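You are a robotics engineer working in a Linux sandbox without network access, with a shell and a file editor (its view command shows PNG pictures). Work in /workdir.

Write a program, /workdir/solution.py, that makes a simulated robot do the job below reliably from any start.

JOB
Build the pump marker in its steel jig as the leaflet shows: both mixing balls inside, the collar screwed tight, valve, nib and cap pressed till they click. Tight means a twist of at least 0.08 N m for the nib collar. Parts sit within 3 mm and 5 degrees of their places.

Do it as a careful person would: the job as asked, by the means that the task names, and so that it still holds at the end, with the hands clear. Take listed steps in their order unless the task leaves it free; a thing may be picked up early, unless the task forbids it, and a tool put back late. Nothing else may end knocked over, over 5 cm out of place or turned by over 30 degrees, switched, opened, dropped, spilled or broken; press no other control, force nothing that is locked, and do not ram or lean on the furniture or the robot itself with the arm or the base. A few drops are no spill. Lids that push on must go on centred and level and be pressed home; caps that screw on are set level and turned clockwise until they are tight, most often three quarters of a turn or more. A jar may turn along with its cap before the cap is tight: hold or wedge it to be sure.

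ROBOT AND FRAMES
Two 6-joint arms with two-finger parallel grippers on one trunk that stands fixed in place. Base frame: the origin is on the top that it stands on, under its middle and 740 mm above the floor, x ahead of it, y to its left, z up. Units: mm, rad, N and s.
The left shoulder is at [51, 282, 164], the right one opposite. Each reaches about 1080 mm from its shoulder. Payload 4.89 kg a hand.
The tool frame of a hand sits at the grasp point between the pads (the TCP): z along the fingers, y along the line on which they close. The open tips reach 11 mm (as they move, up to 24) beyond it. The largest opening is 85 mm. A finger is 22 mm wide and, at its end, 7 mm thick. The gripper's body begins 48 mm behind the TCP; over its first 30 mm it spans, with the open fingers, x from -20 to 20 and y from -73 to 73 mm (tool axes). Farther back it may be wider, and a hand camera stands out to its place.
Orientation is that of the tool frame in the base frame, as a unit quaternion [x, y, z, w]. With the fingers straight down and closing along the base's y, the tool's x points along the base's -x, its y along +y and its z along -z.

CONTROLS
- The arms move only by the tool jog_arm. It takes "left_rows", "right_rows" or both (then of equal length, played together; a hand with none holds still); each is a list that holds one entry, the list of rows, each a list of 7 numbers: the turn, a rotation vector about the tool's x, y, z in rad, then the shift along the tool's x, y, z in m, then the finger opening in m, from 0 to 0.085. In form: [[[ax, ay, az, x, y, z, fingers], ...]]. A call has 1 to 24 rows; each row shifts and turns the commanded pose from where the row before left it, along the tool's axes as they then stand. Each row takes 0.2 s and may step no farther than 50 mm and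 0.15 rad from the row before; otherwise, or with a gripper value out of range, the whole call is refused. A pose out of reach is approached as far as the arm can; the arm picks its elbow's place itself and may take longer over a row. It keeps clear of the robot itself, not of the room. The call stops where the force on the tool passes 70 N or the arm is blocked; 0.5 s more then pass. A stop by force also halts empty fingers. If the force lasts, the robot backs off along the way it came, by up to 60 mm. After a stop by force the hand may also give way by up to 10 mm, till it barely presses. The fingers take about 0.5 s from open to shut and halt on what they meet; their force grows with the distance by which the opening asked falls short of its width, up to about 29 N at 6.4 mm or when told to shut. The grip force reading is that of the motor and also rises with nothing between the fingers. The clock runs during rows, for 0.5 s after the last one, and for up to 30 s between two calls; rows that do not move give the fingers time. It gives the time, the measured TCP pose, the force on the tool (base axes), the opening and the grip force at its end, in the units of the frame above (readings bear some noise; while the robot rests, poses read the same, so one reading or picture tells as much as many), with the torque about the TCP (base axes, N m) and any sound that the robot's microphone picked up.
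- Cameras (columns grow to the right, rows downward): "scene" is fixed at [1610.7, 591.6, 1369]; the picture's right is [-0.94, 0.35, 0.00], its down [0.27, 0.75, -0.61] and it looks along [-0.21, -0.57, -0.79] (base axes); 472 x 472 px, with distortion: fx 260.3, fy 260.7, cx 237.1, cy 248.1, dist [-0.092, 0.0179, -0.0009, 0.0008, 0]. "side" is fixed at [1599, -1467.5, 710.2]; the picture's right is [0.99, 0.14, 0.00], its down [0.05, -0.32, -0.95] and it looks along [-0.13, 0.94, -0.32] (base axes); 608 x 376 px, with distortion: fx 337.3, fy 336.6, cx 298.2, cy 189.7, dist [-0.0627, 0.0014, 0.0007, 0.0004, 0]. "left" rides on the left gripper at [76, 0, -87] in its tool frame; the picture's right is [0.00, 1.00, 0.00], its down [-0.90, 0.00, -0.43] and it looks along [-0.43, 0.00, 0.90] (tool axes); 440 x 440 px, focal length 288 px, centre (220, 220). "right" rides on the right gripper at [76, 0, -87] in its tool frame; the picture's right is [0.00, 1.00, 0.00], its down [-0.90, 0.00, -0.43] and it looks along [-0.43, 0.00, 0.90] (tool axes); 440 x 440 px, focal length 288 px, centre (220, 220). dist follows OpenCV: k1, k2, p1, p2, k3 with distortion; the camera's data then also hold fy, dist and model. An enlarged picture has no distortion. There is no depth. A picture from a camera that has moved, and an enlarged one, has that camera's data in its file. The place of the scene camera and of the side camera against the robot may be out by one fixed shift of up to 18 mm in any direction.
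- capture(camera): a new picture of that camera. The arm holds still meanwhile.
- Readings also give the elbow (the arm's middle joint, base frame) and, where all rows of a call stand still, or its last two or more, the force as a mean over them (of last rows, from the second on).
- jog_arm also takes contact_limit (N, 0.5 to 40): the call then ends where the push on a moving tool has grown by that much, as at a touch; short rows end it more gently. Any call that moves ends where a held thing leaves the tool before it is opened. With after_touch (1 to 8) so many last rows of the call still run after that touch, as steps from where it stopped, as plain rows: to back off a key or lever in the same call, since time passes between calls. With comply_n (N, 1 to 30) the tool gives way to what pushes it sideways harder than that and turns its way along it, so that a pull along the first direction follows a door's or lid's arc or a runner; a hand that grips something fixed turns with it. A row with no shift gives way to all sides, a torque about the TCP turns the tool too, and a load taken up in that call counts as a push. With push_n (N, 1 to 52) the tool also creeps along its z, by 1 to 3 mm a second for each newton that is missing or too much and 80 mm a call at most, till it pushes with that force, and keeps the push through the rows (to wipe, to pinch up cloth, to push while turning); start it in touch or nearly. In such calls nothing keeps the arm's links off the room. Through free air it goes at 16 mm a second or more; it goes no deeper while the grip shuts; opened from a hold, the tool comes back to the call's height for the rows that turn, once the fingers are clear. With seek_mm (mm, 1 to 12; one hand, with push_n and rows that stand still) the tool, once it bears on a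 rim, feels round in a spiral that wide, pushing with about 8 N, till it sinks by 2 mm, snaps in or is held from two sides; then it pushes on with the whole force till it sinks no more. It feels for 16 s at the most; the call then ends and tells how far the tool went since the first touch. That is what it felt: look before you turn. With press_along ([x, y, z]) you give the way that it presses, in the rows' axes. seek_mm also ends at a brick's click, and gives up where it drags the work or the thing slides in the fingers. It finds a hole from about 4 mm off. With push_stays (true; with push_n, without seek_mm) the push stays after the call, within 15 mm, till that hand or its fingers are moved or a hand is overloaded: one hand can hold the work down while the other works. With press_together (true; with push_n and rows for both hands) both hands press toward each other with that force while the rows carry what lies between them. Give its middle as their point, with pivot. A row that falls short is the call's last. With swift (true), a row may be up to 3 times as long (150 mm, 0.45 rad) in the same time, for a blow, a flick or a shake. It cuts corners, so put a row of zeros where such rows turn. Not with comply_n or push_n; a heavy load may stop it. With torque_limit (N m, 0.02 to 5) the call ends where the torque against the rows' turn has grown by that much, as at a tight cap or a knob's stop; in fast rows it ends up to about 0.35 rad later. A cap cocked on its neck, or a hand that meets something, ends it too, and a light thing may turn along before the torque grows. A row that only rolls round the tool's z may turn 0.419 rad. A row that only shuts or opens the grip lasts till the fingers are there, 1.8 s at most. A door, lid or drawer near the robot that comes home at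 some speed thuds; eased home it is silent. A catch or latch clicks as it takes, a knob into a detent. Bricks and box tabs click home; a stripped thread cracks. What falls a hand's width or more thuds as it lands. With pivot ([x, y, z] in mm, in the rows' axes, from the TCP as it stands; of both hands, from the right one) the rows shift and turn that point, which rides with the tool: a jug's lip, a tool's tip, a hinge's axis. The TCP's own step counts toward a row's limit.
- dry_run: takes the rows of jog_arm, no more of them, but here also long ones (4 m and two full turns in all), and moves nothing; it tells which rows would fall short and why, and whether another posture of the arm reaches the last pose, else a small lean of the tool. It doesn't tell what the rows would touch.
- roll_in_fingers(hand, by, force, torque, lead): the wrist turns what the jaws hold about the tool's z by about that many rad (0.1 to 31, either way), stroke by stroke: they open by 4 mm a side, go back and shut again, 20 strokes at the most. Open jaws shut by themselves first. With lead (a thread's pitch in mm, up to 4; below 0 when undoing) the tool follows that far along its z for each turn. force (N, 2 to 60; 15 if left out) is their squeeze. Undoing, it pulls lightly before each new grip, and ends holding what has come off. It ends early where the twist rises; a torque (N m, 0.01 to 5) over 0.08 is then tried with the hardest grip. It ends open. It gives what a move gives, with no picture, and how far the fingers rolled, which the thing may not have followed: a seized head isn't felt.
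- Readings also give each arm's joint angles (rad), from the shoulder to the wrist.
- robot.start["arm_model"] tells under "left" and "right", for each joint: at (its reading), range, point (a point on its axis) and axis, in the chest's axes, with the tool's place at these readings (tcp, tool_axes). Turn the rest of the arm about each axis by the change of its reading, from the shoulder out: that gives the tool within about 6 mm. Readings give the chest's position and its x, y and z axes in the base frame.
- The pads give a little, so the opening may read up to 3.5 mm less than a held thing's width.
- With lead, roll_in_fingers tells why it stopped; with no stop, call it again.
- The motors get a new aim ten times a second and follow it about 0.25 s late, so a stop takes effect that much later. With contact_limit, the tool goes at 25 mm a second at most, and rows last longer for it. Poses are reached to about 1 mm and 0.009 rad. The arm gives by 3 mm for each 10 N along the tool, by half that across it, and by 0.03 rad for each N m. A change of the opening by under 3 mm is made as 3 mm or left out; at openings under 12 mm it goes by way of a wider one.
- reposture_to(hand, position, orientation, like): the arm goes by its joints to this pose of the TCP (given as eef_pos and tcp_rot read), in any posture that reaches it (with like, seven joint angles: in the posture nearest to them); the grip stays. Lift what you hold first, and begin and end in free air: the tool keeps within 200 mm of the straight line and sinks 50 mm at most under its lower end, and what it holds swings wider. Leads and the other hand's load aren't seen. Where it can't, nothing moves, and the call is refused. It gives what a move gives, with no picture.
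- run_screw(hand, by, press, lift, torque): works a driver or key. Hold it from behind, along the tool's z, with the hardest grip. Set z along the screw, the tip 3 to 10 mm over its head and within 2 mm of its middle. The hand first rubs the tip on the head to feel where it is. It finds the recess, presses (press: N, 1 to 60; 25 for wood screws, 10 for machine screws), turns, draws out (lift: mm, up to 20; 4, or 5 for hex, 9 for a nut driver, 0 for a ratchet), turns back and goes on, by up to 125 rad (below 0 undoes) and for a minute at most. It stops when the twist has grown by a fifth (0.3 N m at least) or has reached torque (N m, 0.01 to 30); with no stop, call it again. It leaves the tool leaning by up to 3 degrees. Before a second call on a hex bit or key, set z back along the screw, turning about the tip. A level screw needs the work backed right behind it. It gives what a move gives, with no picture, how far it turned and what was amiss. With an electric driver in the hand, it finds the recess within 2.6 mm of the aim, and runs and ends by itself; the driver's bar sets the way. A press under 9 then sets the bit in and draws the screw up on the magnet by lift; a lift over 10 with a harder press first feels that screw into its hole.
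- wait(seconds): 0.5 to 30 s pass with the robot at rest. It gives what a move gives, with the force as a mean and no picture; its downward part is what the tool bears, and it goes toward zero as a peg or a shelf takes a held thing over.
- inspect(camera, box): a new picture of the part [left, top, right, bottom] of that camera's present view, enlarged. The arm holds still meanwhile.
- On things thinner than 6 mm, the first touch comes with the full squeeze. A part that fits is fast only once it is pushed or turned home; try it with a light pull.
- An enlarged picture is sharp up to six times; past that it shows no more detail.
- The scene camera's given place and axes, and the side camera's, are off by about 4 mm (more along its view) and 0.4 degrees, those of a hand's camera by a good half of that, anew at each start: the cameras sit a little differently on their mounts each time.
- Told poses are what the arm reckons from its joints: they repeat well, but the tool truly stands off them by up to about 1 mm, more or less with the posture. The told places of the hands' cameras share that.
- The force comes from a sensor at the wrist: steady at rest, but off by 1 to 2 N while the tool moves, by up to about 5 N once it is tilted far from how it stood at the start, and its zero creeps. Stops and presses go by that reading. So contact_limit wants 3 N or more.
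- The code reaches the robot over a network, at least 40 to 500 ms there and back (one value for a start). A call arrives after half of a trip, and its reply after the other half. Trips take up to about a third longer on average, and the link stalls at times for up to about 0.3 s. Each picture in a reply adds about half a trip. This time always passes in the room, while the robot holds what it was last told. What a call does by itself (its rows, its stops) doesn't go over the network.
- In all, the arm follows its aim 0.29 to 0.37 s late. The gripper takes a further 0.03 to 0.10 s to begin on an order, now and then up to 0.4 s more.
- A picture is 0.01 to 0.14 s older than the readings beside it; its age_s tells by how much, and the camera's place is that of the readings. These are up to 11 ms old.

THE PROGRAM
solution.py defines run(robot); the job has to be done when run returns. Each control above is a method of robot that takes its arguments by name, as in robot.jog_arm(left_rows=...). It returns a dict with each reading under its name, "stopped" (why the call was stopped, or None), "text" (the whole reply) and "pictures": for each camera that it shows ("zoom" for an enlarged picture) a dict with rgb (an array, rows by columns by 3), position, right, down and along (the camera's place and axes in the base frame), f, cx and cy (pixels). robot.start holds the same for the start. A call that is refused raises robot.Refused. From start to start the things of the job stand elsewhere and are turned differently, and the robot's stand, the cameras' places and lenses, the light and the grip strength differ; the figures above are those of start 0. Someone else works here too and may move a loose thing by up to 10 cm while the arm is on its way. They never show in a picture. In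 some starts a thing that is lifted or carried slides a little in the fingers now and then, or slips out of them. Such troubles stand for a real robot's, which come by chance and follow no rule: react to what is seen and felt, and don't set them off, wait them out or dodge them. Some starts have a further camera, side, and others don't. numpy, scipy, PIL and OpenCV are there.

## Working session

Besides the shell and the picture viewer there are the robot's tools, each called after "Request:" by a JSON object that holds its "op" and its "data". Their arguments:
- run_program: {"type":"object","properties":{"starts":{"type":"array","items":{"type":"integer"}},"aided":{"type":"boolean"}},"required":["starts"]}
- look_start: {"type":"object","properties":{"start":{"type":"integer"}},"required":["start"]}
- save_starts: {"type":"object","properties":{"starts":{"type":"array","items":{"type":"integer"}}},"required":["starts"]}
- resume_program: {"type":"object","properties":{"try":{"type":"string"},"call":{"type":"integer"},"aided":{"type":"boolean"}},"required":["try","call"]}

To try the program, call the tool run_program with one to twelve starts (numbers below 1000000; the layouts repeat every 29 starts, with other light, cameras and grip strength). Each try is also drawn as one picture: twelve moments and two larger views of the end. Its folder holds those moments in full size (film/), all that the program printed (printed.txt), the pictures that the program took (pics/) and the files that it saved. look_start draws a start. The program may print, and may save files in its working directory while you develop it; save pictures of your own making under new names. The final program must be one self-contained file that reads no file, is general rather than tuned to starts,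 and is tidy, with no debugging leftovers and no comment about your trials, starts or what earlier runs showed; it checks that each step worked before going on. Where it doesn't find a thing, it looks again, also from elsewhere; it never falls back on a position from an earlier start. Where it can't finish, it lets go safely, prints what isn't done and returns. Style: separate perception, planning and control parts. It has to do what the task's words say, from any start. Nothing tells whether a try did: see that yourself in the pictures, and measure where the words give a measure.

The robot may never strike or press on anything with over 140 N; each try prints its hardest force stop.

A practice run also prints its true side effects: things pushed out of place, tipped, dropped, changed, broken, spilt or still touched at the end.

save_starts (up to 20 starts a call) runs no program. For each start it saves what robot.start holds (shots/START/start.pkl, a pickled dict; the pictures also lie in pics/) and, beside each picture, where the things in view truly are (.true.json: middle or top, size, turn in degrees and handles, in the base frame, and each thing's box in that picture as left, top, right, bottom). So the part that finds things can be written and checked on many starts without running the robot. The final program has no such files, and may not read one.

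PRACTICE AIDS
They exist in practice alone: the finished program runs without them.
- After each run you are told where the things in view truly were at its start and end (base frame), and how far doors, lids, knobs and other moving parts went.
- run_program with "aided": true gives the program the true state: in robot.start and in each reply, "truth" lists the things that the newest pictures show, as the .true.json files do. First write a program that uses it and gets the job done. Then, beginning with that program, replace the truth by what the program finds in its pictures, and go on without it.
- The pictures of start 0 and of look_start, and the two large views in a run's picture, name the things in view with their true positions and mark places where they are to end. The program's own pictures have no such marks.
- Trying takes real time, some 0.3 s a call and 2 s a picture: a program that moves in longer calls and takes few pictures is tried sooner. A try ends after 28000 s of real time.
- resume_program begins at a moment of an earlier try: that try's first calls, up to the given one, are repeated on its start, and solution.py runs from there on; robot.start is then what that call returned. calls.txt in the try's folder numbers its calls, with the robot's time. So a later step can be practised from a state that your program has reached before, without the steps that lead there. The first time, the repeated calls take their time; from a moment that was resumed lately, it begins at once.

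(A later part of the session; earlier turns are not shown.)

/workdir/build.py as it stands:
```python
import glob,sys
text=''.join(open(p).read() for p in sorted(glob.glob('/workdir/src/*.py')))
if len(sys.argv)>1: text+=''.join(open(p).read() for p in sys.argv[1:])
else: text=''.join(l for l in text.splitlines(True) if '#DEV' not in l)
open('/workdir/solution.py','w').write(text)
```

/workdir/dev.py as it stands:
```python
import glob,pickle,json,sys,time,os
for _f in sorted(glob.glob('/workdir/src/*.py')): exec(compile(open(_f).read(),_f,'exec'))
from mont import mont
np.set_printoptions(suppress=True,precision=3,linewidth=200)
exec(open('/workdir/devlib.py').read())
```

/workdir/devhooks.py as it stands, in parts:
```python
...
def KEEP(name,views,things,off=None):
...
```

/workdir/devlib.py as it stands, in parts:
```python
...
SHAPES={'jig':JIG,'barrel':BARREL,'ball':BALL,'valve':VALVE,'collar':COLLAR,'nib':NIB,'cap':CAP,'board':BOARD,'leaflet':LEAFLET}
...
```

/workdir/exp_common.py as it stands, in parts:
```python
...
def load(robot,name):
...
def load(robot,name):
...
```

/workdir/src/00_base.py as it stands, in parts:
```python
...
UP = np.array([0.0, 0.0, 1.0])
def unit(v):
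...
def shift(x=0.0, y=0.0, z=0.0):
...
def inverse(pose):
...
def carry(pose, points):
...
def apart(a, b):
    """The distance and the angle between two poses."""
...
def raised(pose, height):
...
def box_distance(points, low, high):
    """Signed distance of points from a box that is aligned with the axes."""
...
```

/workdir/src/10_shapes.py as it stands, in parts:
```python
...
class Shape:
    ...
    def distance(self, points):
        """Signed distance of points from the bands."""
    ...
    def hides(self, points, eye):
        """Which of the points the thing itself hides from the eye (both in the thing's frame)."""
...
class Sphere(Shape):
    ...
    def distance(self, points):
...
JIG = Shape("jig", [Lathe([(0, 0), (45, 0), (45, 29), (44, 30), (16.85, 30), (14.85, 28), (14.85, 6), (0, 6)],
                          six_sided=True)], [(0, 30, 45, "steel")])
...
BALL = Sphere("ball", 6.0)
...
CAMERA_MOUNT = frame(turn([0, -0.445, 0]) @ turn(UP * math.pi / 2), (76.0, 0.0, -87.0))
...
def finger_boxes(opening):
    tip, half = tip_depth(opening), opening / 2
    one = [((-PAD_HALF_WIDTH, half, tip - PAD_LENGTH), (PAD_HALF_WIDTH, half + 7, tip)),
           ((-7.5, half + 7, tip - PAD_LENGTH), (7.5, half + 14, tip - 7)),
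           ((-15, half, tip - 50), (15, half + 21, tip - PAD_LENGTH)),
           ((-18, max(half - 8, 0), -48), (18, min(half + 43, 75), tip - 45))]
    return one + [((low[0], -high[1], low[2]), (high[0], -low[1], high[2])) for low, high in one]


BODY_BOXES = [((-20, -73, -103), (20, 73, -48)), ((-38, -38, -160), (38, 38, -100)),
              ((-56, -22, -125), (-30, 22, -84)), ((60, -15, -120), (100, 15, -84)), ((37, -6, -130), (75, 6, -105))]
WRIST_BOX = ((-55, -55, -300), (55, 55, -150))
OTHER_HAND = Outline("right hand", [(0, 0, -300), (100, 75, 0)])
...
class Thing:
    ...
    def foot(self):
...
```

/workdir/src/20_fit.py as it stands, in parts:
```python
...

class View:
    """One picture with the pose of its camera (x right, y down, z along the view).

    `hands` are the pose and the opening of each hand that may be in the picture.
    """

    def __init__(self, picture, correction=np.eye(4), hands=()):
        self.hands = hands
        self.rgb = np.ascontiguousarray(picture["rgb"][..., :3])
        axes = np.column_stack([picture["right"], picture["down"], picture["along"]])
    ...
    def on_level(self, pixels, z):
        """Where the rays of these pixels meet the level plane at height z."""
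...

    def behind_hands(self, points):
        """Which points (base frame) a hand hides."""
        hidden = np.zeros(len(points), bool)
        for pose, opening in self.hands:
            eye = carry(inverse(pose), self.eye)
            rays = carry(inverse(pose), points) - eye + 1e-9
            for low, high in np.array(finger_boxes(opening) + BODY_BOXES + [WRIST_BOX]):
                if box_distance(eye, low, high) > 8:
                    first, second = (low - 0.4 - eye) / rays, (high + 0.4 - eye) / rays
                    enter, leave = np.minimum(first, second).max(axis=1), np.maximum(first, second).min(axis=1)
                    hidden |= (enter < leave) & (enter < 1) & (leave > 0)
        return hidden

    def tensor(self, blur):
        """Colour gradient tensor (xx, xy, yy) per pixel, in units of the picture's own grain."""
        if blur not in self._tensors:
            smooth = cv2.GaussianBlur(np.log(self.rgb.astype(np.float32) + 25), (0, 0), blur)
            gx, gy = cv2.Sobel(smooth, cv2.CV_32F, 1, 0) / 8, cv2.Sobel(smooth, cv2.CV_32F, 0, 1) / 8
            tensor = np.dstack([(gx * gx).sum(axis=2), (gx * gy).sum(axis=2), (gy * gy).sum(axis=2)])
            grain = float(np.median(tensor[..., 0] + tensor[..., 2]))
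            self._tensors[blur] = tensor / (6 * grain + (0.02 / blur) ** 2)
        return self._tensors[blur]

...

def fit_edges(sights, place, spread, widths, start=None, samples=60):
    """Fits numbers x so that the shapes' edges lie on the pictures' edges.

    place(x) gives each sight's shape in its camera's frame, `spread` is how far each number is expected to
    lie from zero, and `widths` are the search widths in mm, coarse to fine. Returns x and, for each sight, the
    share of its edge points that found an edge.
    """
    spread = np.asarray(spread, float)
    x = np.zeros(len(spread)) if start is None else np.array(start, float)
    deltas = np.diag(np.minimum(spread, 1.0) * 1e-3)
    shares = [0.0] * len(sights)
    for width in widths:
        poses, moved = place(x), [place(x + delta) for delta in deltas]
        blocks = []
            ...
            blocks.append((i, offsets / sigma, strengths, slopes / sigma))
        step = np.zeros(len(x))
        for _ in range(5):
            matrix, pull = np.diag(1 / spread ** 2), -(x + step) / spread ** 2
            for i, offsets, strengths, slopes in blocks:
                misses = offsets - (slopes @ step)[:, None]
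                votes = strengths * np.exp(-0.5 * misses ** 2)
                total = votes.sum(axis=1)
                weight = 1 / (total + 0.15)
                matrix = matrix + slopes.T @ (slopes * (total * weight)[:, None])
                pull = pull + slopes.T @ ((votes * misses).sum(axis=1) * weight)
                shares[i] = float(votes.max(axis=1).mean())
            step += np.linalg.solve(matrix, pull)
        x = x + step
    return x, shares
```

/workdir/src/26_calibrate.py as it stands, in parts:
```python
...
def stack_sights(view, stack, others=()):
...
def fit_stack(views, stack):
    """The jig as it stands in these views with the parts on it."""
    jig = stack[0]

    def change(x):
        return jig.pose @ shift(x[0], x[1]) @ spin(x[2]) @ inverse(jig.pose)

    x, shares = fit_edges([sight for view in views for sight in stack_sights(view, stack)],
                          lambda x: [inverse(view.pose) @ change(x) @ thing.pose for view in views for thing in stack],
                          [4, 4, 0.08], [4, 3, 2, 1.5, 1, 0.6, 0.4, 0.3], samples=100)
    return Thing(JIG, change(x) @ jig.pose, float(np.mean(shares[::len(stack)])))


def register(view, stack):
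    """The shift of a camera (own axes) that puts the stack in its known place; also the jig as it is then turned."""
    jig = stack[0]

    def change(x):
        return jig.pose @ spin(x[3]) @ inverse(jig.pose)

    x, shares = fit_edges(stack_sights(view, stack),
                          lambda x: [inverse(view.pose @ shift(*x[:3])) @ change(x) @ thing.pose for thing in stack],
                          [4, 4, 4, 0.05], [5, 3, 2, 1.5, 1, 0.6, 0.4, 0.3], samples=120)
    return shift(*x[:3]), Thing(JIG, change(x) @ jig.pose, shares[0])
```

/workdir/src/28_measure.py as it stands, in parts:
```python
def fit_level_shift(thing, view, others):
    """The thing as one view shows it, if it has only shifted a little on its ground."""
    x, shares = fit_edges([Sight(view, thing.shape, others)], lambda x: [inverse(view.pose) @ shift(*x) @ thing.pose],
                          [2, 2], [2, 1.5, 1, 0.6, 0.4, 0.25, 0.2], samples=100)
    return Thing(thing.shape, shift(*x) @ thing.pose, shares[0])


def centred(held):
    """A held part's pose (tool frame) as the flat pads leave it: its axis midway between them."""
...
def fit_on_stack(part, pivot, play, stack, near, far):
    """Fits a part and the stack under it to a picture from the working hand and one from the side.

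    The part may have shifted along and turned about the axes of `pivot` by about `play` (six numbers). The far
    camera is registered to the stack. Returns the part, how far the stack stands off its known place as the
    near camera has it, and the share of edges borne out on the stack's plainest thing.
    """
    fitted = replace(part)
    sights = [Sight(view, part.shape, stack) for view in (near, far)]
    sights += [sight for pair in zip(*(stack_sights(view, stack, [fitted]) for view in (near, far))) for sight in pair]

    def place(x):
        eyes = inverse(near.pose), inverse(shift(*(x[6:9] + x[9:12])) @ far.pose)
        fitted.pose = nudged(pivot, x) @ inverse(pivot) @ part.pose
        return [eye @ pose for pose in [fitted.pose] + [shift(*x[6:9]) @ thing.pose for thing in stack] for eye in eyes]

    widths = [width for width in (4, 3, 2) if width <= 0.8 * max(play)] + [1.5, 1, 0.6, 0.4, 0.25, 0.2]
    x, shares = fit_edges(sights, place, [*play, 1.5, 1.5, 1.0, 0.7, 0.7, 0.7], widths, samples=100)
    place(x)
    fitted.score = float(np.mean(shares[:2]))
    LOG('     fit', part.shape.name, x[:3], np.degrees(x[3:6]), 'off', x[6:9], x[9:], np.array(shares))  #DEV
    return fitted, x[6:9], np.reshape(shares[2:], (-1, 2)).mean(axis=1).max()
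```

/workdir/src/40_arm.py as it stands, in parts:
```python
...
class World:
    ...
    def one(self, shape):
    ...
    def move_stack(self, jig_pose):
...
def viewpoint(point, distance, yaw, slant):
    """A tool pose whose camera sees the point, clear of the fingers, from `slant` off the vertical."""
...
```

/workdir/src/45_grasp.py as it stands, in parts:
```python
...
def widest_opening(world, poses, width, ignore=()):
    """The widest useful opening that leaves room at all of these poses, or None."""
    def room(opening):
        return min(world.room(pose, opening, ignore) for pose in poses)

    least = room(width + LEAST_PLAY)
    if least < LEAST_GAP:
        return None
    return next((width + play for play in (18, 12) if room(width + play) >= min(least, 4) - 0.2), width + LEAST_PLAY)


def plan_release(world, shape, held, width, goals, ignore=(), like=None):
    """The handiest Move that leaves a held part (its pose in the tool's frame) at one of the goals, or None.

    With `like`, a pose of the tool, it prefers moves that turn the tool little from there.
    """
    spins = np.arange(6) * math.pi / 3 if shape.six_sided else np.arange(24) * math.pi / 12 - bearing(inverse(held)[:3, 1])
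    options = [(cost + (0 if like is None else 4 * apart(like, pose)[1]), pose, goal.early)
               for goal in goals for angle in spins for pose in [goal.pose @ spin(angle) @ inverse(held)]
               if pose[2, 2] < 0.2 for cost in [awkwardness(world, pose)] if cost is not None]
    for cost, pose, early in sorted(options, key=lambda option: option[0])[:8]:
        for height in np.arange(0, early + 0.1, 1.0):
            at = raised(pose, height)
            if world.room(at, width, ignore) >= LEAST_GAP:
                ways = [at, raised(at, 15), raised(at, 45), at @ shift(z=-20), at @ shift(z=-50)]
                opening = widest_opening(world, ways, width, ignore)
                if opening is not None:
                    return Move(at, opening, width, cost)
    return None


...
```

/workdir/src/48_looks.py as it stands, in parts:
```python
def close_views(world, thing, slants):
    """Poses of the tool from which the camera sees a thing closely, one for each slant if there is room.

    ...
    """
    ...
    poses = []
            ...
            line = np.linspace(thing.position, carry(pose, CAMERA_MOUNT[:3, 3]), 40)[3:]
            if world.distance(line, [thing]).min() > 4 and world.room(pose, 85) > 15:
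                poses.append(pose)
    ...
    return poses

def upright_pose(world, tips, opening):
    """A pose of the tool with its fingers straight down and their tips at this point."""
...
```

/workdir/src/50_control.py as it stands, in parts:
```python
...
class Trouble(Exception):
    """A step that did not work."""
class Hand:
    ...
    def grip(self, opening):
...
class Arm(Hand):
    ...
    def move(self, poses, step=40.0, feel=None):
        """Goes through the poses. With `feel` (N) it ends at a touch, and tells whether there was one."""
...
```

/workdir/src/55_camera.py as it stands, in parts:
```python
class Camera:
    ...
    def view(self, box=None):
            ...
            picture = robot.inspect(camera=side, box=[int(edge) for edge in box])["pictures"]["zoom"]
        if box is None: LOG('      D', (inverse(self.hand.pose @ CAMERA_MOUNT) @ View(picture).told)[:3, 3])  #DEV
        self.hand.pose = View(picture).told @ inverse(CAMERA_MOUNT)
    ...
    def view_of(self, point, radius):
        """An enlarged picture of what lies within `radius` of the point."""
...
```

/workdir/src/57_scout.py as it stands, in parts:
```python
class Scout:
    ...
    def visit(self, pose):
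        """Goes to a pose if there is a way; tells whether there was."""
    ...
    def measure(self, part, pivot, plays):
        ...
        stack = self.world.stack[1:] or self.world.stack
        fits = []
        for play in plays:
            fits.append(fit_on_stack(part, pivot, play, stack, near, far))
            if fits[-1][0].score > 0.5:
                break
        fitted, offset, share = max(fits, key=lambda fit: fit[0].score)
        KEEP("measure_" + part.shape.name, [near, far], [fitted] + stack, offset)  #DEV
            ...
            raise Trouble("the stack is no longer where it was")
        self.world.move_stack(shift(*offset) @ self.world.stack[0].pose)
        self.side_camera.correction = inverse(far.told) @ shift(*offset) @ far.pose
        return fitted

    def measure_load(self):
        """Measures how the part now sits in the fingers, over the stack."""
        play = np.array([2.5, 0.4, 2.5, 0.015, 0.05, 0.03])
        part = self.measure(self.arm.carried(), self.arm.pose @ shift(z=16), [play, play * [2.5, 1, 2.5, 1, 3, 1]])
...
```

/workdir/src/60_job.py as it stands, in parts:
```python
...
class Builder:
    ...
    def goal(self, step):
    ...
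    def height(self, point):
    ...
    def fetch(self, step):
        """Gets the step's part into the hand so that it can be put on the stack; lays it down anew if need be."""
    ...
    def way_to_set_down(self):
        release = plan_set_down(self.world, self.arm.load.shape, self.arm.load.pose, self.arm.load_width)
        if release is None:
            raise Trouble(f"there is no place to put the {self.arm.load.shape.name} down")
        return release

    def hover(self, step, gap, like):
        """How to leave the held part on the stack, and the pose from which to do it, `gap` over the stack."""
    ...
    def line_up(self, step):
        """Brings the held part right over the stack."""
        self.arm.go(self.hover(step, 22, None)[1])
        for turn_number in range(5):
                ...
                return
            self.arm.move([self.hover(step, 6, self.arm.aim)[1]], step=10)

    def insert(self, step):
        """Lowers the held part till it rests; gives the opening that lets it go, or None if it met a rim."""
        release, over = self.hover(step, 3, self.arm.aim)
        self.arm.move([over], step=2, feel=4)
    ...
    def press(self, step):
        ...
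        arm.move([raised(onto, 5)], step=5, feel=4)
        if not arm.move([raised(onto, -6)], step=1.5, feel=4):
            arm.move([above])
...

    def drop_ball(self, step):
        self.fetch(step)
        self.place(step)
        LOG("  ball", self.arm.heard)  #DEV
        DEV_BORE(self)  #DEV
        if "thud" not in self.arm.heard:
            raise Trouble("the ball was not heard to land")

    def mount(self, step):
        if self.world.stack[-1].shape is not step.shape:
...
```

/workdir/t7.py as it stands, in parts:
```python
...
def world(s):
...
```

View /workdir/v/a.png

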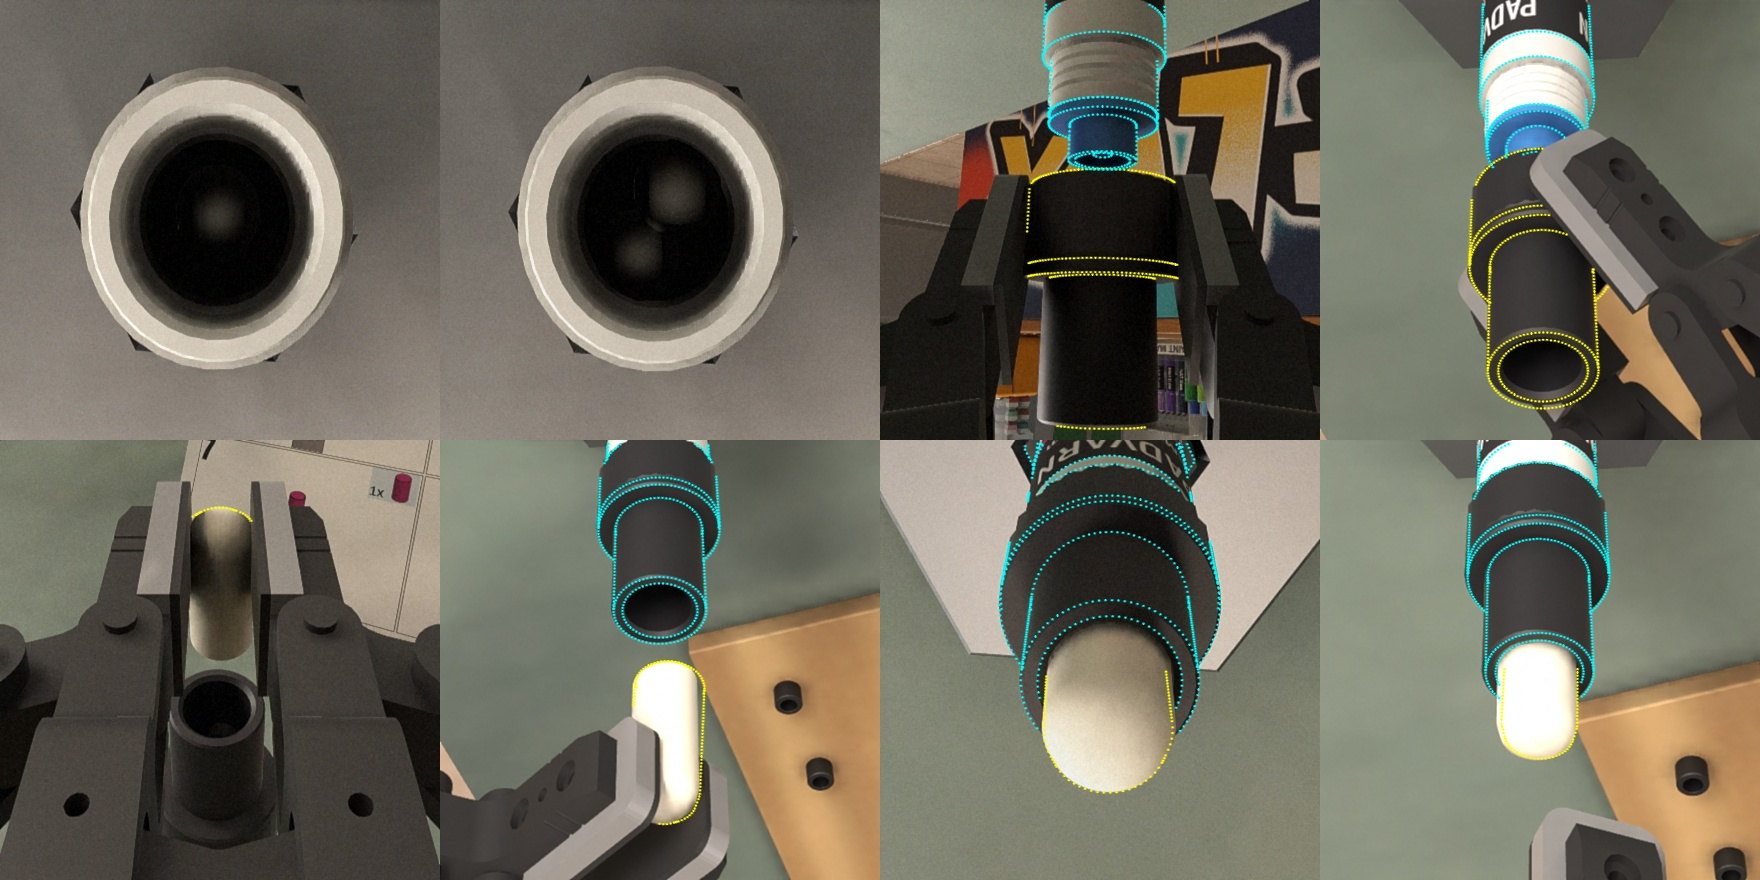

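```bash
cd /workdir && cp src/20_fit.py v/20_fit_old.py && python3 - <<'E'
p='src/20_fit.py'; s=open(p).read()
s=s.replace('''def fit_edges(sights, place, spread, widths, start=None, samples=60):''','''def fit_edges(sights, place, spread, widths, start=None, samples=60, worth=math.inf):''')
s=s.replace('''    lie from zero, and `widths` are the search widths in mm, coarse to fine. Returns x and, for each sight, the
    share of its edge points that found an edge.''','''    lie from zero, and `widths` are the search widths in mm, coarse to fine. The points of one sight err together,
    so they count as `worth` points at most. Returns x and, for each sight, the share of its edge points that
    found an edge.''')
s=s.replace("weight = 1 / (total + 0.15)","weight = min(1.0, worth / len(total)) / (total + 0.15)")
old=s[s.index("    def behind_hands(self, points):"):s.index("    def tensor(self, blur):")]
s=s.replace(old,'''    def behind_hands(self, points):
        """Which points (base frame) a hand hides."""
        hidden = np.zeros(len(points), bool)
        for pose, opening in self.hands:
            hidden |= hand_hides(pose, opening, self.eye, points)
        return hidden

''')
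s=s.replace('''class View:
''','''def hand_hides(pose, opening, eye, points):
    """Which of the points a hand hides from an eye."""
    eye = carry(inverse(pose), eye)
    boxes = np.array(finger_boxes(opening) + BODY_BOXES + [WRIST_BOX])
    boxes = boxes[box_distance(eye, boxes[:, 0], boxes[:, 1]) > 8]
    rays = carry(inverse(pose), points) - eye + 1e-9
    hidden = np.zeros(len(points), bool)
    for low, high in boxes:
        first, second = (low - 0.4 - eye) / rays, (high + 0.4 - eye) / rays
        enter, leave = np.minimum(first, second).max(axis=1), np.maximum(first, second).min(axis=1)
        hidden |= (enter < leave) & (enter < 1) & (leave > 0)
    return hidden


class View:
''',1)
open(p,'w').write(s)
p='src/10_shapes.py'; s=open(p).read()
s=s.replace("((-18, max(half - 8, 0), -48)","((-18, max(half - 8, min(half, 9)), -48)")
open(p,'w').write(s)
p='src/28_measure.py'; s=open(p).read()
s=s.replace("[*play, 1.5, 1.5, 1.0, 0.7, 0.7, 0.7], widths, samples=100)","[*play, 1.2, 1.2, 0.6, 0.5, 0.5, 0.5], widths, samples=100, worth=WORTH)")
open(p,'w').write(s)
E
cat >> devlib.py <<'E'
def load_k(path):
    V,T=pickle.load(open(path,'rb')); out=[]
    for png,told,pose,f,c,hands in V:
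        v=View(dict(rgb=cv2.imdecode(png,1),right=told[:3,0],down=told[:3,1],along=told[:3,2],position=told[:3,3],f=f,cx=c[0]+.5,cy=c[1]+.5),hands=hands); v.pose=pose; out.append(v)
    return out,[Thing(SHAPES[n],p) for n,p in T]
def LOG(*a): print(*[np.round(x,2).tolist() if isinstance(x,(np.ndarray,float,np.floating)) else x for x in a])
E
cat > t10.py <<'E'
exec(open('dev.py').read())
d=sys.argv[1]
for f in sorted(glob.glob(d+'/k*measure*.jpg')):
    V,T=load_k(f[:len(d)+5]+'.pkl'); part,stack=T[0],T[1:]; tool=V[0].hands[0][0]; print(f[len(d):])
    held=apart(tool,part.pose)[0]<60 and V[0].hands[0][1]<35
    for WORTH in (1e9,15,6):
        p=part
        if held: p=Thing(part.shape,tool@centred(inverse(tool)@part.pose)); fit,off,sc=fit_on_stack(p,tool@shift(z=16),np.array([2.5,.3,2.5,.01,.05,.01]),stack,*V)
        else: fit,off,sc=fit_on_stack(p,p.pose,np.array([1.5,1.5,3,.03,.03,.03]),stack,*V)
E
python3 t10.py runs/033_start0 | cut -c1-200
```

```text
/k005_measure_barrel.jpg
     fit barrel [-0.01, 0.07, 0.01] [0.05, 0.03, 0.01] off [0.11, -0.36, -0.98] [0.05, -0.03, -0.15] [0.61, 0.62, 0.48, 0.53]
     fit barrel [0.25, 0.05, -0.32] [0.06, -0.03, 0.02] off [-0.05, -0.25, -0.49] [0.0, -0.08, -0.14] [0.6, 0.62, 0.48, 0.52]
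     fit barrel [0.35, 0.04, -0.46] [0.04, -0.07, 0.01] off [-0.08, -0.21, -0.31] [-0.01, -0.09, -0.11] [0.6, 0.61, 0.48, 0.52]
/k006_measure_barrel.jpg
     fit barrel [-0.05, 0.02, 0.06] [0.09, 0.05, 0.02] off [0.36, 0.22, 0.17] [0.06, 0.02, -0.19] [0.63, 0.64, 0.51, 0.54]
     fit barrel [-0.08, 0.01, 0.11] [0.09, 0.07, 0.02] off [0.37, 0.21, 0.09] [0.03, -0.04, -0.1] [0.63, 0.64, 0.5, 0.54]
     fit barrel [-0.08, 0.0, 0.11] [0.08, 0.07, 0.01] off [0.37, 0.2, 0.06] [0.02, -0.05, -0.06] [0.64, 0.64, 0.5, 0.54]
/k007_measure_barrel.jpg
     fit barrel [0.0, -0.0, -0.0] [0.0, 0.0, -0.01] off [-0.45, 0.15, 0.22] [0.05, 0.17, -0.25] [0.49, 0.56, 0.55, 0.53]
     fit barrel [0.0, -0.02, -0.07] [-0.0, 0.01, 0.0] off [-0.43, 0.14, 0.11] [-0.0, 0.04, -0.08] [0.49, 0.56, 0.55, 0.53]
     fit barrel [0.01, -0.04, -0.1] [-0.0, 0.01, -0.0] off [-0.42, 0.13, 0.06] [-0.01, 0.02, -0.04] [0.49, 0.56, 0.55, 0.53]
/k012_measure_ball.jpg
     fit ball [-0.03, -0.05, 0.07] [0.02, -0.13, 0.0] off [0.25, 0.5, 1.21] [-0.4, -0.22, 0.2] [0.74, 0.64, 0.49, 0.46]
     fit ball [-0.28, -0.04, 0.39] [0.02, -0.02, 0.01] off [0.47, 0.29, 0.3] [-0.32, 0.0, -0.03] [0.74, 0.0, 0.45, 0.45]
     fit ball [-0.2, -0.03, 0.28] [0.01, -0.01, 0.0] off [0.5, 0.26, 0.15] [-0.29, 0.02, -0.05] [0.74, 0.0, 0.45, 0.45]
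/k013_measure_ball.jpg
     fit ball [-0.03, -0.03, 0.03] [0.01, -0.0, 0.0] off [-0.48, -0.04, 0.5] [-0.15, -0.1, -0.11] [0.76, 0.0, 0.57, 0.51]
     fit ball [-0.02, -0.03, 0.02] [0.01, -0.0, 0.0] off [-0.35, -0.14, 0.14] [-0.15, -0.09, -0.11] [0.75, 0.0, 0.56, 0.51]
     fit ball [-0.0, -0.02, 0.0] [0.01, -0.0, 0.0] off [-0.32, -0.16, 0.06] [-0.15, -0.08, -0.1] [0.76, 0.0, 0.56, 0.51]
/k014_measure_ball.jpg
     fit ball [-0.0, -0.03, 0.0] [0.01, -0.0, 0.0] off [-0.14, 0.17, 0.62] [-0.25, -0.09, -0.1] [0.77, 0.0, 0.38, 0.52]
     fit ball [0.0, -0.03, -0.0] [0.01, 0.0, 0.0] off [-0.03, 0.06, 0.12] [-0.23, -0.07, -0.11] [0.77, 0.0, 0.38, 0.52]
     fit ball [0.0, -0.03, -0.0] [0.01, 0.0, 0.0] off [-0.02, 0.05, 0.06] [-0.21, -0.06, -0.11] [0.77, 0.0, 0.38, 0.52]
/k015_measure_ball.jpg
     fit ball [-0.02, -0.04, 0.03] [0.01, -0.0, 0.0] off [0.04, 0.41, 0.95] [-0.24, -0.08, -0.1] [0.76, 0.0, 0.33, 0.52]
     fit ball [-0.01, -0.03, 0.01] [0.01, -0.0, 0.0] off [0.26, 0.2, 0.18] [-0.23, -0.07, -0.1] [0.76, 0.0, 0.31, 0.52]
     fit ball [-0.01, -0.03, 0.01] [0.01, -0.0, 0.0] off [0.27, 0.15, 0.09] [-0.21, -0.06, -0.1] [0.76, 0.0, 0.31, 0.52]
/k021_measure_ball.jpg
     fit ball [0.07, -0.06, -0.1] [0.03, 0.02, 0.0] off [-1.08, 0.87, -4.19] [-0.43, -0.26, 0.23] [0.74, 0.14, 0.41, 0.46]
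     fit ball [-0.06, -0.05, 0.09] [0.03, -0.01, 0.0] off [-0.67, 0.52, -0.06] [-0.34, -0.02, -0.03] [0.73, 0.0, 0.29, 0.46]
     fit ball [-0.07, -0.04, 0.1] [0.02, -0.01, 0.0] off [0.13, -0.27, 0.05] [-0.29, -0.01, -0.06] [0.73, 0.0, 0.24, 0.46]
/k022_measure_ball.jpg
     fit ball [-0.0, -0.07, 0.0] [0.03, -0.0, 0.0] off [-0.14, 0.05, 0.06] [-0.26, -0.14, -0.07] [0.77, 0.0, 0.57, 0.5]
     fit ball [0.01, -0.06, -0.01] [0.02, 0.0, 0.0] off [-0.12, 0.03, 0.01] [-0.23, -0.09, -0.12] [0.77, 0.0, 0.57, 0.5]
     fit ball [0.01, -0.05, -0.01] [0.02, 0.0, 0.0] off [-0.12, 0.03, -0.0] [-0.22, -0.08, -0.12] [0.77, 0.0, 0.57, 0.5]
/k023_measure_ball.jpg
     fit ball [-0.0, -0.07, 0.0] [0.03, -0.0, 0.0] off [-0.25, 0.32, 0.64] [-0.28, -0.14, -0.04] [0.75, 0.0, 0.38, 0.51]
     fit ball [0.01, -0.06, -0.01] [0.03, 0.0, 0.0] off [-0.11, 0.17, 0.16] [-0.26, -0.07, -0.11] [0.75, 0.0, 0.37, 0.51]
     fit ball [0.01, -0.05, -0.01] [0.02, 0.0, 0.0] off [-0.07, 0.14, 0.06] [-0.24, -0.06, -0.11] [0.76, 0.0, 0.37, 0.51]
/k029_measure_valve.jpg
     fit valve [0.17, -0.09, -0.25] [-1.71, -0.07, 0.01] off [-0.19, 0.18, -4.34] [-0.33, 0.28, -0.33] [0.6, 0.64, 0.41, 0.42]
     fit valve [1.32, 0.04, -2.06] [-0.86, -0.35, -0.0] off [-1.01, 0.6, -2.03] [-0.44, 0.09, -0.25] [0.51, 0.45, 0.32, 0.39]
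     fit valve [1.69, -0.02, -2.63] [-0.05, 0.94, 0.0] off [-0.91, 0.82, -0.76] [-0.3, 0.03, -0.09] [0.54, 0.3, 0.39, 0.42]
/k030_measure_valve.jpg
     fit valve [-0.2, -0.09, 0.28] [-1.73, 0.17, -0.01] off [-0.17, -0.01, 0.56] [-0.22, 0.17, -0.2] [0.59, 0.56, 0.48, 0.49]
     fit valve [-0.48, -0.01, 0.64] [-0.3, 0.62, -0.0] off [-0.17, -0.08, -0.15] [-0.31, 0.07, -0.09] [0.56, 0.69, 0.43, 0.48]
     fit valve [-0.44, -0.0, 0.57] [-0.14, 0.55, -0.0] off [-0.21, -0.06, -0.08] [-0.3, 0.05, -0.07] [0.57, 0.68, 0.42, 0.48]
/k031_measure_valve.jpg
     fit valve [0.0, -0.0, 0.0] [-0.01, -0.02, -0.0] off [-0.44, -0.23, -0.52] [0.42, 1.04, -1.11] [0.7, 0.55, 0.55, 0.47]
     fit valve [-0.05, 0.09, 0.27] [0.04, -0.03, -0.0] off [-0.49, -0.22, -0.34] [0.12, 0.19, -0.08] [0.69, 0.5, 0.54, 0.48]
     fit valve [-0.08, 0.13, 0.39] [0.02, -0.04, -0.0] off [-0.51, -0.2, -0.2] [0.08, 0.12, -0.0] [0.69, 0.5, 0.55, 0.47]
/k036_measure_collar.jpg
     fit collar [0.17, -0.07, -0.41] [-0.5, -0.11, 0.51] off [0.52, -0.51, -1.04] [-0.06, 0.53, -0.49] [0.37, 0.52, 0.44, 0.48, 0.36, 0.61]
     fit collar [0.25, -0.14, -0.55] [-0.25, -0.3, 0.26] off [0.35, -0.34, -0.93] [-0.19, 0.11, -0.05] [0.36, 0.5, 0.44, 0.48, 0.42, 0.6]
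     fit collar [0.38, -0.1, -0.76] [-0.14, -0.41, 0.15] off [0.16, -0.15, -0.76] [-0.18, 0.08, -0.03] [0.32, 0.48, 0.43, 0.48, 0.43, 0.6]
/k037_measure_collar.jpg
     fit collar [-0.41, -0.08, 0.38] [-0.28, -0.12, 0.28] off [-0.24, 0.5, 0.05] [-0.39, -0.23, 0.53] [0.37, 0.49, 0.38, 0.48, 0.39, 0.74]
     fit collar [-0.52, -0.14, 0.6] [-0.24, -0.1, 0.24] off [-0.08, 0.36, -0.02] [-0.23, 0.14, 0.13] [0.38, 0.48, 0.41, 0.47, 0.38, 0.73]
     fit collar [-0.48, -0.12, 0.58] [-0.19, -0.02, 0.19] off [-0.09, 0.38, -0.01] [-0.21, 0.15, 0.12] [0.37, 0.49, 0.4, 0.47, 0.38, 0.73]
/k038_measure_collar.jpg
     fit collar [-0.96, 0.05, 1.28] [-0.4, -0.05, 0.39] off [0.9, -0.89, -0.43] [-0.44, -0.45, 0.73] [0.43, 0.5, 0.46, 0.47, 0.35, 0.79]
     fit collar [-0.52, -0.11, 0.51] [-0.26, -0.19, 0.26] off [0.26, -0.26, -0.09] [-0.23, 0.11, 0.12] [0.38, 0.48, 0.44, 0.45, 0.38, 0.78]
     fit collar [-0.41, -0.1, 0.38] [-0.2, -0.15, 0.2] off [0.16, -0.16, -0.03] [-0.21, 0.13, 0.1] [0.36, 0.48, 0.44, 0.45, 0.39, 0.78]
/k039_measure_collar.jpg
     fit collar [-0.59, -0.16, 0.5] [-0.2, -0.06, 0.19] off [0.08, -0.34, -0.17] [-0.4, -0.39, 0.64] [0.36, 0.5, 0.46, 0.46, 0.39, 0.81]
     fit collar [-0.6, -0.16, 0.56] [-0.22, -0.07, 0.21] off [0.11, -0.33, -0.17] [-0.19, 0.1, 0.1] [0.37, 0.49, 0.46, 0.46, 0.4, 0.81]
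     fit collar [-0.51, -0.14, 0.46] [-0.17, -0.05, 0.17] off [0.03, -0.25, -0.12] [-0.19, 0.11, 0.09] [0.35, 0.49, 0.46, 0.44, 0.4, 0.8]
/k040_measure_collar.jpg
     fit collar [-0.03, 0.04, 0.1] [0.0, -0.01, 0.0] off [0.67, -0.38, -0.61] [-0.13, -0.55, 0.62] [0.57, 0.54, 0.56, 0.41, 0.0, 0.0]
     fit collar [-0.07, 0.15, 0.43] [-0.01, -0.07, 0.0] off [0.6, -0.32, -0.25] [0.09, 0.02, 0.05] [0.56, 0.52, 0.57, 0.4, 0.0, 0.0]
     fit collar [-0.1, 0.18, 0.51] [-0.03, -0.07, 0.0] off [0.57, -0.3, -0.1] [0.08, -0.01, 0.03] [0.56, 0.52, 0.57, 0.41, 0.0, 0.0]
/k041_measure_collar.jpg
     fit collar [-0.03, 0.05, 0.11] [0.02, -0.01, -0.01] off [-0.09, -0.35, -0.41] [-0.03, -0.18, 1.02] [0.56, 0.55, 0.6, 0.54, 0.0, 0.0]
     fit collar [-0.05, 0.11, 0.29] [0.04, -0.06, -0.0] off [-0.13, -0.3, -0.13] [0.17, 0.33, 0.38] [0.57, 0.54, 0.61, 0.55, 0.0, 0.0]
     fit collar [-0.06, 0.12, 0.31] [0.03, -0.05, -0.0] off [-0.13, -0.28, -0.06] [0.15, 0.32, 0.33] [0.57, 0.54, 0.62, 0.53, 0.0, 0.0]
/k046_measure_nib.jpg
     fit nib [-0.61, -0.48, 0.27] [-0.01, 0.9, -2.19] off [-0.85, -0.39, -0.79] [-0.53, -0.39, 0.48] [0.45, 0.5, 0.0, 0.3, 0.0, 0.0, 0.58, 0.52]
     fit nib [-0.34, -0.0, -0.94] [-0.01, 3.54, -0.31] off [-0.62, -0.25, -0.48] [-0.19, 0.04, -0.01] [0.34, 0.48, 0.0, 0.47, 0.0, 0.0, 0.56, 0.46]
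     fit nib [0.0, 0.05, -0.3] [-0.02, 1.12, -0.19] off [-0.41, -0.19, -0.24] [-0.15, 0.04, -0.05] [0.35, 0.43, 0.0, 0.54, 0.0, 0.0, 0.54, 0.45]
/k047_measure_nib.jpg
     fit nib [0.48, -0.41, -0.82] [0.08, 0.29, -0.06] off [0.71, 0.08, 0.19] [-0.21, 0.53, -0.46] [0.48, 0.56, 0.0, 0.15, 0.0, 0.0, 0.54, 0.54]
     fit nib [0.43, -0.24, -0.74] [0.05, 0.31, 0.08] off [0.62, 0.02, 0.06] [-0.37, 0.11, 0.01] [0.5, 0.53, 0.0, 0.0, 0.0, 0.0, 0.54, 0.53]
     fit nib [0.43, -0.22, -0.75] [0.05, 0.29, 0.12] off [0.55, 0.01, 0.01] [-0.28, 0.1, 0.02] [0.5, 0.49, 0.0, 0.17, 0.0, 0.0, 0.54, 0.52]
/k048_measure_nib.jpg
     fit nib [-0.92, -0.23, 0.41] [1.32, 0.17, 0.59] off [-0.11, 1.63, 3.46] [0.23, 1.52, -1.39] [0.42, 0.36, 0.47, 0.27, 0.2, 0.0, 0.5, 0.45]
     fit nib [-0.35, -1.29, -1.33] [0.66, 0.19, 0.19] off [0.57, 1.26, 0.41] [0.19, 0.83, 0.25] [0.41, 0.36, 0.52, 0.55, 0.0, 0.0, 0.4, 0.33]
     fit nib [-0.34, -1.35, -1.55] [0.54, 0.09, 0.06] off [0.56, 1.2, 0.24] [0.12, 0.63, 0.36] [0.43, 0.36, 0.51, 0.49, 0.0, 0.0, 0.4, 0.32]
```

```bash
cd /workdir && python3 - <<'E'
p='src/28_measure.py'; s=open(p).read()
s=s.replace("worth=WORTH)","worth=15)")
s=s.replace("[2, 2], [2, 1.5, 1, 0.6, 0.4, 0.25, 0.2], samples=100)","[1.5, 1.5], [2, 1.5, 1, 0.6, 0.4, 0.25, 0.2], samples=100, worth=15)")
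s+='''

def count_balls(view, barrel):
    """How many balls glint in the dark at the bottom of the barrel, seen from straight above."""
    bottom = barrel.foot + 13 * UP
    scale = view.f / carry(inverse(view.pose), bottom)[2]
    light = np.log(cv2.GaussianBlur(view.rgb.astype(np.float32).mean(axis=2), (0, 0), 0.8 * scale) + 8)
    pixels = np.stack(np.meshgrid(*map(np.arange, view.size)), axis=-1)
    off_axis = np.linalg.norm(view.on_level(pixels, bottom[2]) - bottom, axis=-1)
    light -= np.percentile(light[off_axis < 9], 15)
    peaks = (light == ndimage.maximum_filter(light, int(7 * scale))) & (off_axis < 8)
    LOG("   glints", light[peaks], off_axis[peaks])  #DEV
    return ndimage.label(peaks & (light > 0.35))[1]
'''
open(p,'w').write(s)
p='src/26_calibrate.py'; s=open(p).read()
s=s.replace("[4, 4, 0.08], [4, 3, 2, 1.5, 1, 0.6, 0.4, 0.3], samples=100)","[4, 4, 0.08], [4, 3, 2, 1.5, 1, 0.6, 0.4, 0.3], samples=100, worth=15)")
old=s[s.index("    x, shares = fit_edges(stack_sights(view, stack),"):]
s=s.replace(old,'''    for widths in ([1.5, 1, 0.6, 0.4, 0.3], [5, 4, 3, 2, 1.5, 1, 0.6, 0.4, 0.3]):
        x, shares = fit_edges(stack_sights(view, stack),
                              lambda x: [inverse(view.pose @ shift(*x[:3])) @ change(x) @ thing.pose for thing in stack],
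                              [widths[0]] * 3 + [0.05], widths, samples=120, worth=15)
        fits.append((shift(*x[:3]), Thing(JIG, change(x) @ jig.pose, shares[0])))
    return max(fits, key=lambda fit: fit[1].score)
''').replace('''it is then turned."""
    jig = stack[0]
''','''it is then turned."""
    jig, fits = stack[0], []
''')
open(p,'w').write(s)
p='src/45_grasp.py'; s=open(p).read()
s=s.replace("ignore=(), like=None):","ignore=(), extra_cost=lambda pose: 0.0):")
s=s.replace('''or None.

    With `like`, a pose of the tool, it prefers moves that turn the tool little from there.
    """''','''or None."""''')
s=s.replace("(cost + (0 if like is None else 4 * apart(like, pose)[1]), pose, goal.early)","(cost + extra_cost(pose), pose, goal.early)")
open(p,'w').write(s)
p='src/48_looks.py'; s=open(p).read()
s=s.replace("world.distance(line, [thing]).min() > 4","world.distance(line, world.stack if thing in world.stack else [thing]).min() > 4")
s=s.replace('''def upright_pose(''','''def blindness(world, pose, load, width):
    """What a pose of the tool costs because the two cameras then make out the foot of its load badly."""
    near, far = (carry(hand, CAMERA_MOUNT[:3, 3]) for hand in (pose, world.one(OTHER_HAND).pose))
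    part = Thing(load.shape, pose @ load.pose)
    skin = carry(part.pose, part.shape.coarse_skin)
    hidden = hand_hides(pose, width, far, skin[skin[:, 2] < part.foot[2] + 12]).mean()
    return hidden + 2 * max(abs(unit(near - part.foot) @ unit(far - part.foot)) - 0.6, 0)


def upright_pose(''')
open(p,'w').write(s)
p='src/57_scout.py'; s=open(p).read()
s=s.replace("        self.world.move_stack(shift(*offset) @ self.world.stack[0].pose)\n        self.side_camera.correction = inverse(far.told) @ shift(*offset) @ far.pose\n","        self.world.move_stack(shift(*offset[:2]) @ self.world.stack[0].pose)\n        self.side_camera.correction = inverse(far.told) @ shift(*offset[:2]) @ far.pose\n")
s=s.replace("play = np.array([2.5, 0.4, 2.5, 0.015, 0.05, 0.03])","play = np.array([2.5, 0.3, 2.5, 0.01, 0.05, 0.015])")
s=s.replace("            if fits[-1][0].score > 0.5:\n                break\n","")
s=s.replace('''        fits = []
        for play in plays:
            fits.append(fit_on_stack(part, pivot, play, stack, near, far))
        fitted, offset, share = max(fits, key=lambda fit: fit[0].score)
''','''        fits = [fit_on_stack(part, pivot, play, stack, near, far) for play in plays]
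        fitted, offset, share = fits[1] if fits[1][0].score > fits[0][0].score + 0.04 else fits[0]
''')
s+='''
    def balls_inside(self):
        barrel = self.world.stack[1]
        self.arm.grip(85)
        for yaw in (-0.7, 0.0, -1.4, 0.7):
            if self.visit(viewpoint(barrel.top, 170, yaw, 0.0)):
                view = self.camera.view_of(barrel.top, 20)
                KEEP("bore", [view], [barrel])  #DEV
                return count_balls(view, barrel)
        raise Trouble("there is no room to look into the barrel")
'''
open(p,'w').write(s)
p='src/60_job.py'; s=open(p).read()
old=s[s.index("    def hover(self, step, gap, like):"):s.index("        if release is None:\n            raise Trouble(f\"the {load.shape.name} sits badly")]
s=s.replace(old,'''    def hover(self, step, gap, arrived=True):
        """How to leave the held part on the stack, and the pose from which to do it, `gap` over the stack."""
        load, width = self.arm.load, self.arm.load_width

        def extra_cost(pose):
            return 4 * apart(self.arm.aim, pose)[1] if arrived else blindness(self.world, pose, load, width)

        release = plan_release(self.world, load.shape, load.pose, width, [self.goal(step)], extra_cost=extra_cost)
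''')
s=s.replace("self.hover(step, 22, None)","self.hover(step, 22, arrived=False)").replace("self.hover(step, 6, self.arm.aim)","self.hover(step, 6)").replace("self.hover(step, 3, self.arm.aim)","self.hover(step, 3)")
s=s.replace("if not arm.move([raised(onto, -6)], step=1.5, feel=4):","if not arm.move([raised(onto, step.home - self.height(part.foot) - 5)], step=1.5, feel=4):")
old=s[s.index("    def drop_ball(self, step):"):s.index("    def mount(self, step):")]
s=s.replace(old,'''    def drop_ball(self, step):
        inside = self.scout.wanted.count(BALL)
        self.fetch(step)
        self.place(step)
        LOG("  ball", self.arm.heard, self.scout.balls_inside())  #DEV
        if "thud" not in self.arm.heard:
            raise Trouble("the ball was not heard to land")

''')
open(p,'w').write(s)
p='src/55_camera.py'; s=open(p).read()
s=s.replace("if box is None: LOG('      D',","LOG('      D', side,")
open(p,'w').write(s)
E
python3 build.py devhooks.py && python3 -c "import solution" && echo ok
```

```text
ok
```

Request:
{"op": "run_program", "data": {"starts": [0,1,2], "aided": true}}

```text
start 0: the program ran to its end; ended at 635 s after 355 calls; force stops 0; side effects: none; picture: runs/034_start0/film.png
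truly, at the start (base frame, mm): steel marker jig middle [483.0, -121.0, 15.0], turned -45.0 degrees; marker barrel middle [493.0, 222.0, 58.0], turned 8.0 degrees; mixing ball middle [407.0, 201.0, 14.0], turned -125.0 degrees; mixing ball middle [487.0, 60.0, 14.0], turned -26.0 degrees; pump valve middle [465.0, 108.0, 19.0], turned 4.0 degrees; nib collar middle [388.0, 111.0, 23.0], turned -36.0 degrees; felt nib middle [513.0, 145.0, 16.0], turned 20.0 degrees; pump marker cap middle [400.0, 14.0, 16.0], turned -35.0 degrees; marker parts board middle [456.0, 140.0, 8.0], turned 89.0 degrees
truly, at the end (base frame, mm): steel marker jig middle [483.0, -121.0, 15.0], turned -44.0 degrees; marker barrel middle [483.0, -121.0, 56.0], turned -44.0 degrees; pump valve middle [465.0, 108.0, 19.0], turned 4.0 degrees; nib collar middle [388.0, 111.0, 23.0], turned -36.0 degrees; felt nib middle [513.0, 146.0, 16.0], turned 20.0 degrees; pump marker cap middle [399.0, 14.0, 16.0], turned -35.0 degrees; pump marker leaflet middle [200.0, -62.0, 133.0], turned 97.0 degrees; marker parts board middle [456.0, 140.0, 8.0], turned 89.0 degrees
Stopped, because the ball is not to be seen. Not done: second ball in the barrel, valve pressed in, collar screwed tight, nib pressed in, cap pressed on.

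start 1: the program ran to its end; ended at 537 s after 312 calls; force stops 0; side effects: none; picture: runs/034_start1/film.png
truly, at the start (base frame, mm): steel marker jig middle [446.0, 65.0, 15.0], turned 8.0 degrees; marker barrel middle [442.0, 331.0, 58.0], turned 141.0 degrees; mixing ball middle [522.0, 192.0, 6.0], turned 72.0 degrees; mixing ball middle [528.0, 161.0, 6.0], turned -1.0 degrees; pump valve middle [472.0, 156.0, 19.0], turned 15.0 degrees; nib collar middle [389.0, 220.0, 23.0], turned -54.0 degrees; felt nib middle [543.0, 332.0, 8.0], turned 14.0 degrees; pump marker cap middle [378.0, 306.0, 24.0], turned -71.0 degrees; marker parts board middle [440.0, 235.0, 8.0], turned 90.0 degrees
truly, at the end (base frame, mm): steel marker jig middle [446.0, 65.0, 15.0], turned 8.0 degrees; marker barrel middle [446.0, 65.0, 56.0], turned 68.0 degrees; mixing ball middle [522.0, 192.0, 6.0], turned 72.0 degrees; mixing ball middle [528.0, 161.0, 6.0], turned -1.0 degrees; pump valve middle [472.0, 156.0, 19.0], turned 15.0 degrees; nib collar middle [387.0, 219.0, 23.0], turned -94.0 degrees; felt nib middle [543.0, 332.0, 8.0], turned 14.0 degrees; pump marker cap middle [379.0, 302.0, 23.0], turned -74.0 degrees
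Stopped, because the barrel is not to be seen. Not done: barrel in the jig, first ball in the barrel, second ball in the barrel, valve pressed in, collar screwed tight, nib pressed in, cap pressed on.

start 2: the program ran to its end; ended at 681 s after 374 calls; force stops 0; side effects: none; picture: runs/034_start2/film.png
truly, at the start (base frame, mm): steel marker jig middle [397.0, -116.0, 15.0], turned -52.0 degrees; marker barrel middle [337.0, 64.0, 31.0], turned 85.0 degrees; mixing ball middle [448.0, 136.0, 14.0], turned -11.0 degrees; mixing ball middle [432.0, 95.0, 14.0], turned 162.0 degrees; nib collar middle [490.0, 155.0, 23.0], turned 167.0 degrees; felt nib middle [506.0, 61.0, 16.0], turned 142.0 degrees; pump marker cap middle [439.0, 223.0, 23.0], turned -164.0 degrees; marker parts board middle [448.0, 141.0, 8.0], turned 97.0 degrees; pump marker leaflet middle [203.0, -80.0, 133.0], turned 88.0 degrees
truly, at the end (base frame, mm): steel marker jig middle [397.0, -116.0, 15.0], turned -52.0 degrees; marker barrel middle [397.0, -116.0, 56.0], turned 67.0 degrees; pump valve middle [337.0, 215.0, 12.0], turned 116.0 degrees; nib collar middle [490.0, 155.0, 23.0], turned 167.0 degrees; felt nib middle [506.0, 61.0, 16.0], turned 142.0 degrees; pump marker cap middle [439.0, 223.0, 23.0], turned -164.0 degrees; pump marker leaflet middle [203.0, -80.0, 133.0], turned 88.0 degrees; marker parts board middle [448.0, 142.0, 8.0], turned 97.0 degrees
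Stopped, because the ball is not to be seen. Not done: second ball in the barrel, valve pressed in, collar screwed tight, nib pressed in, cap pressed on.
```

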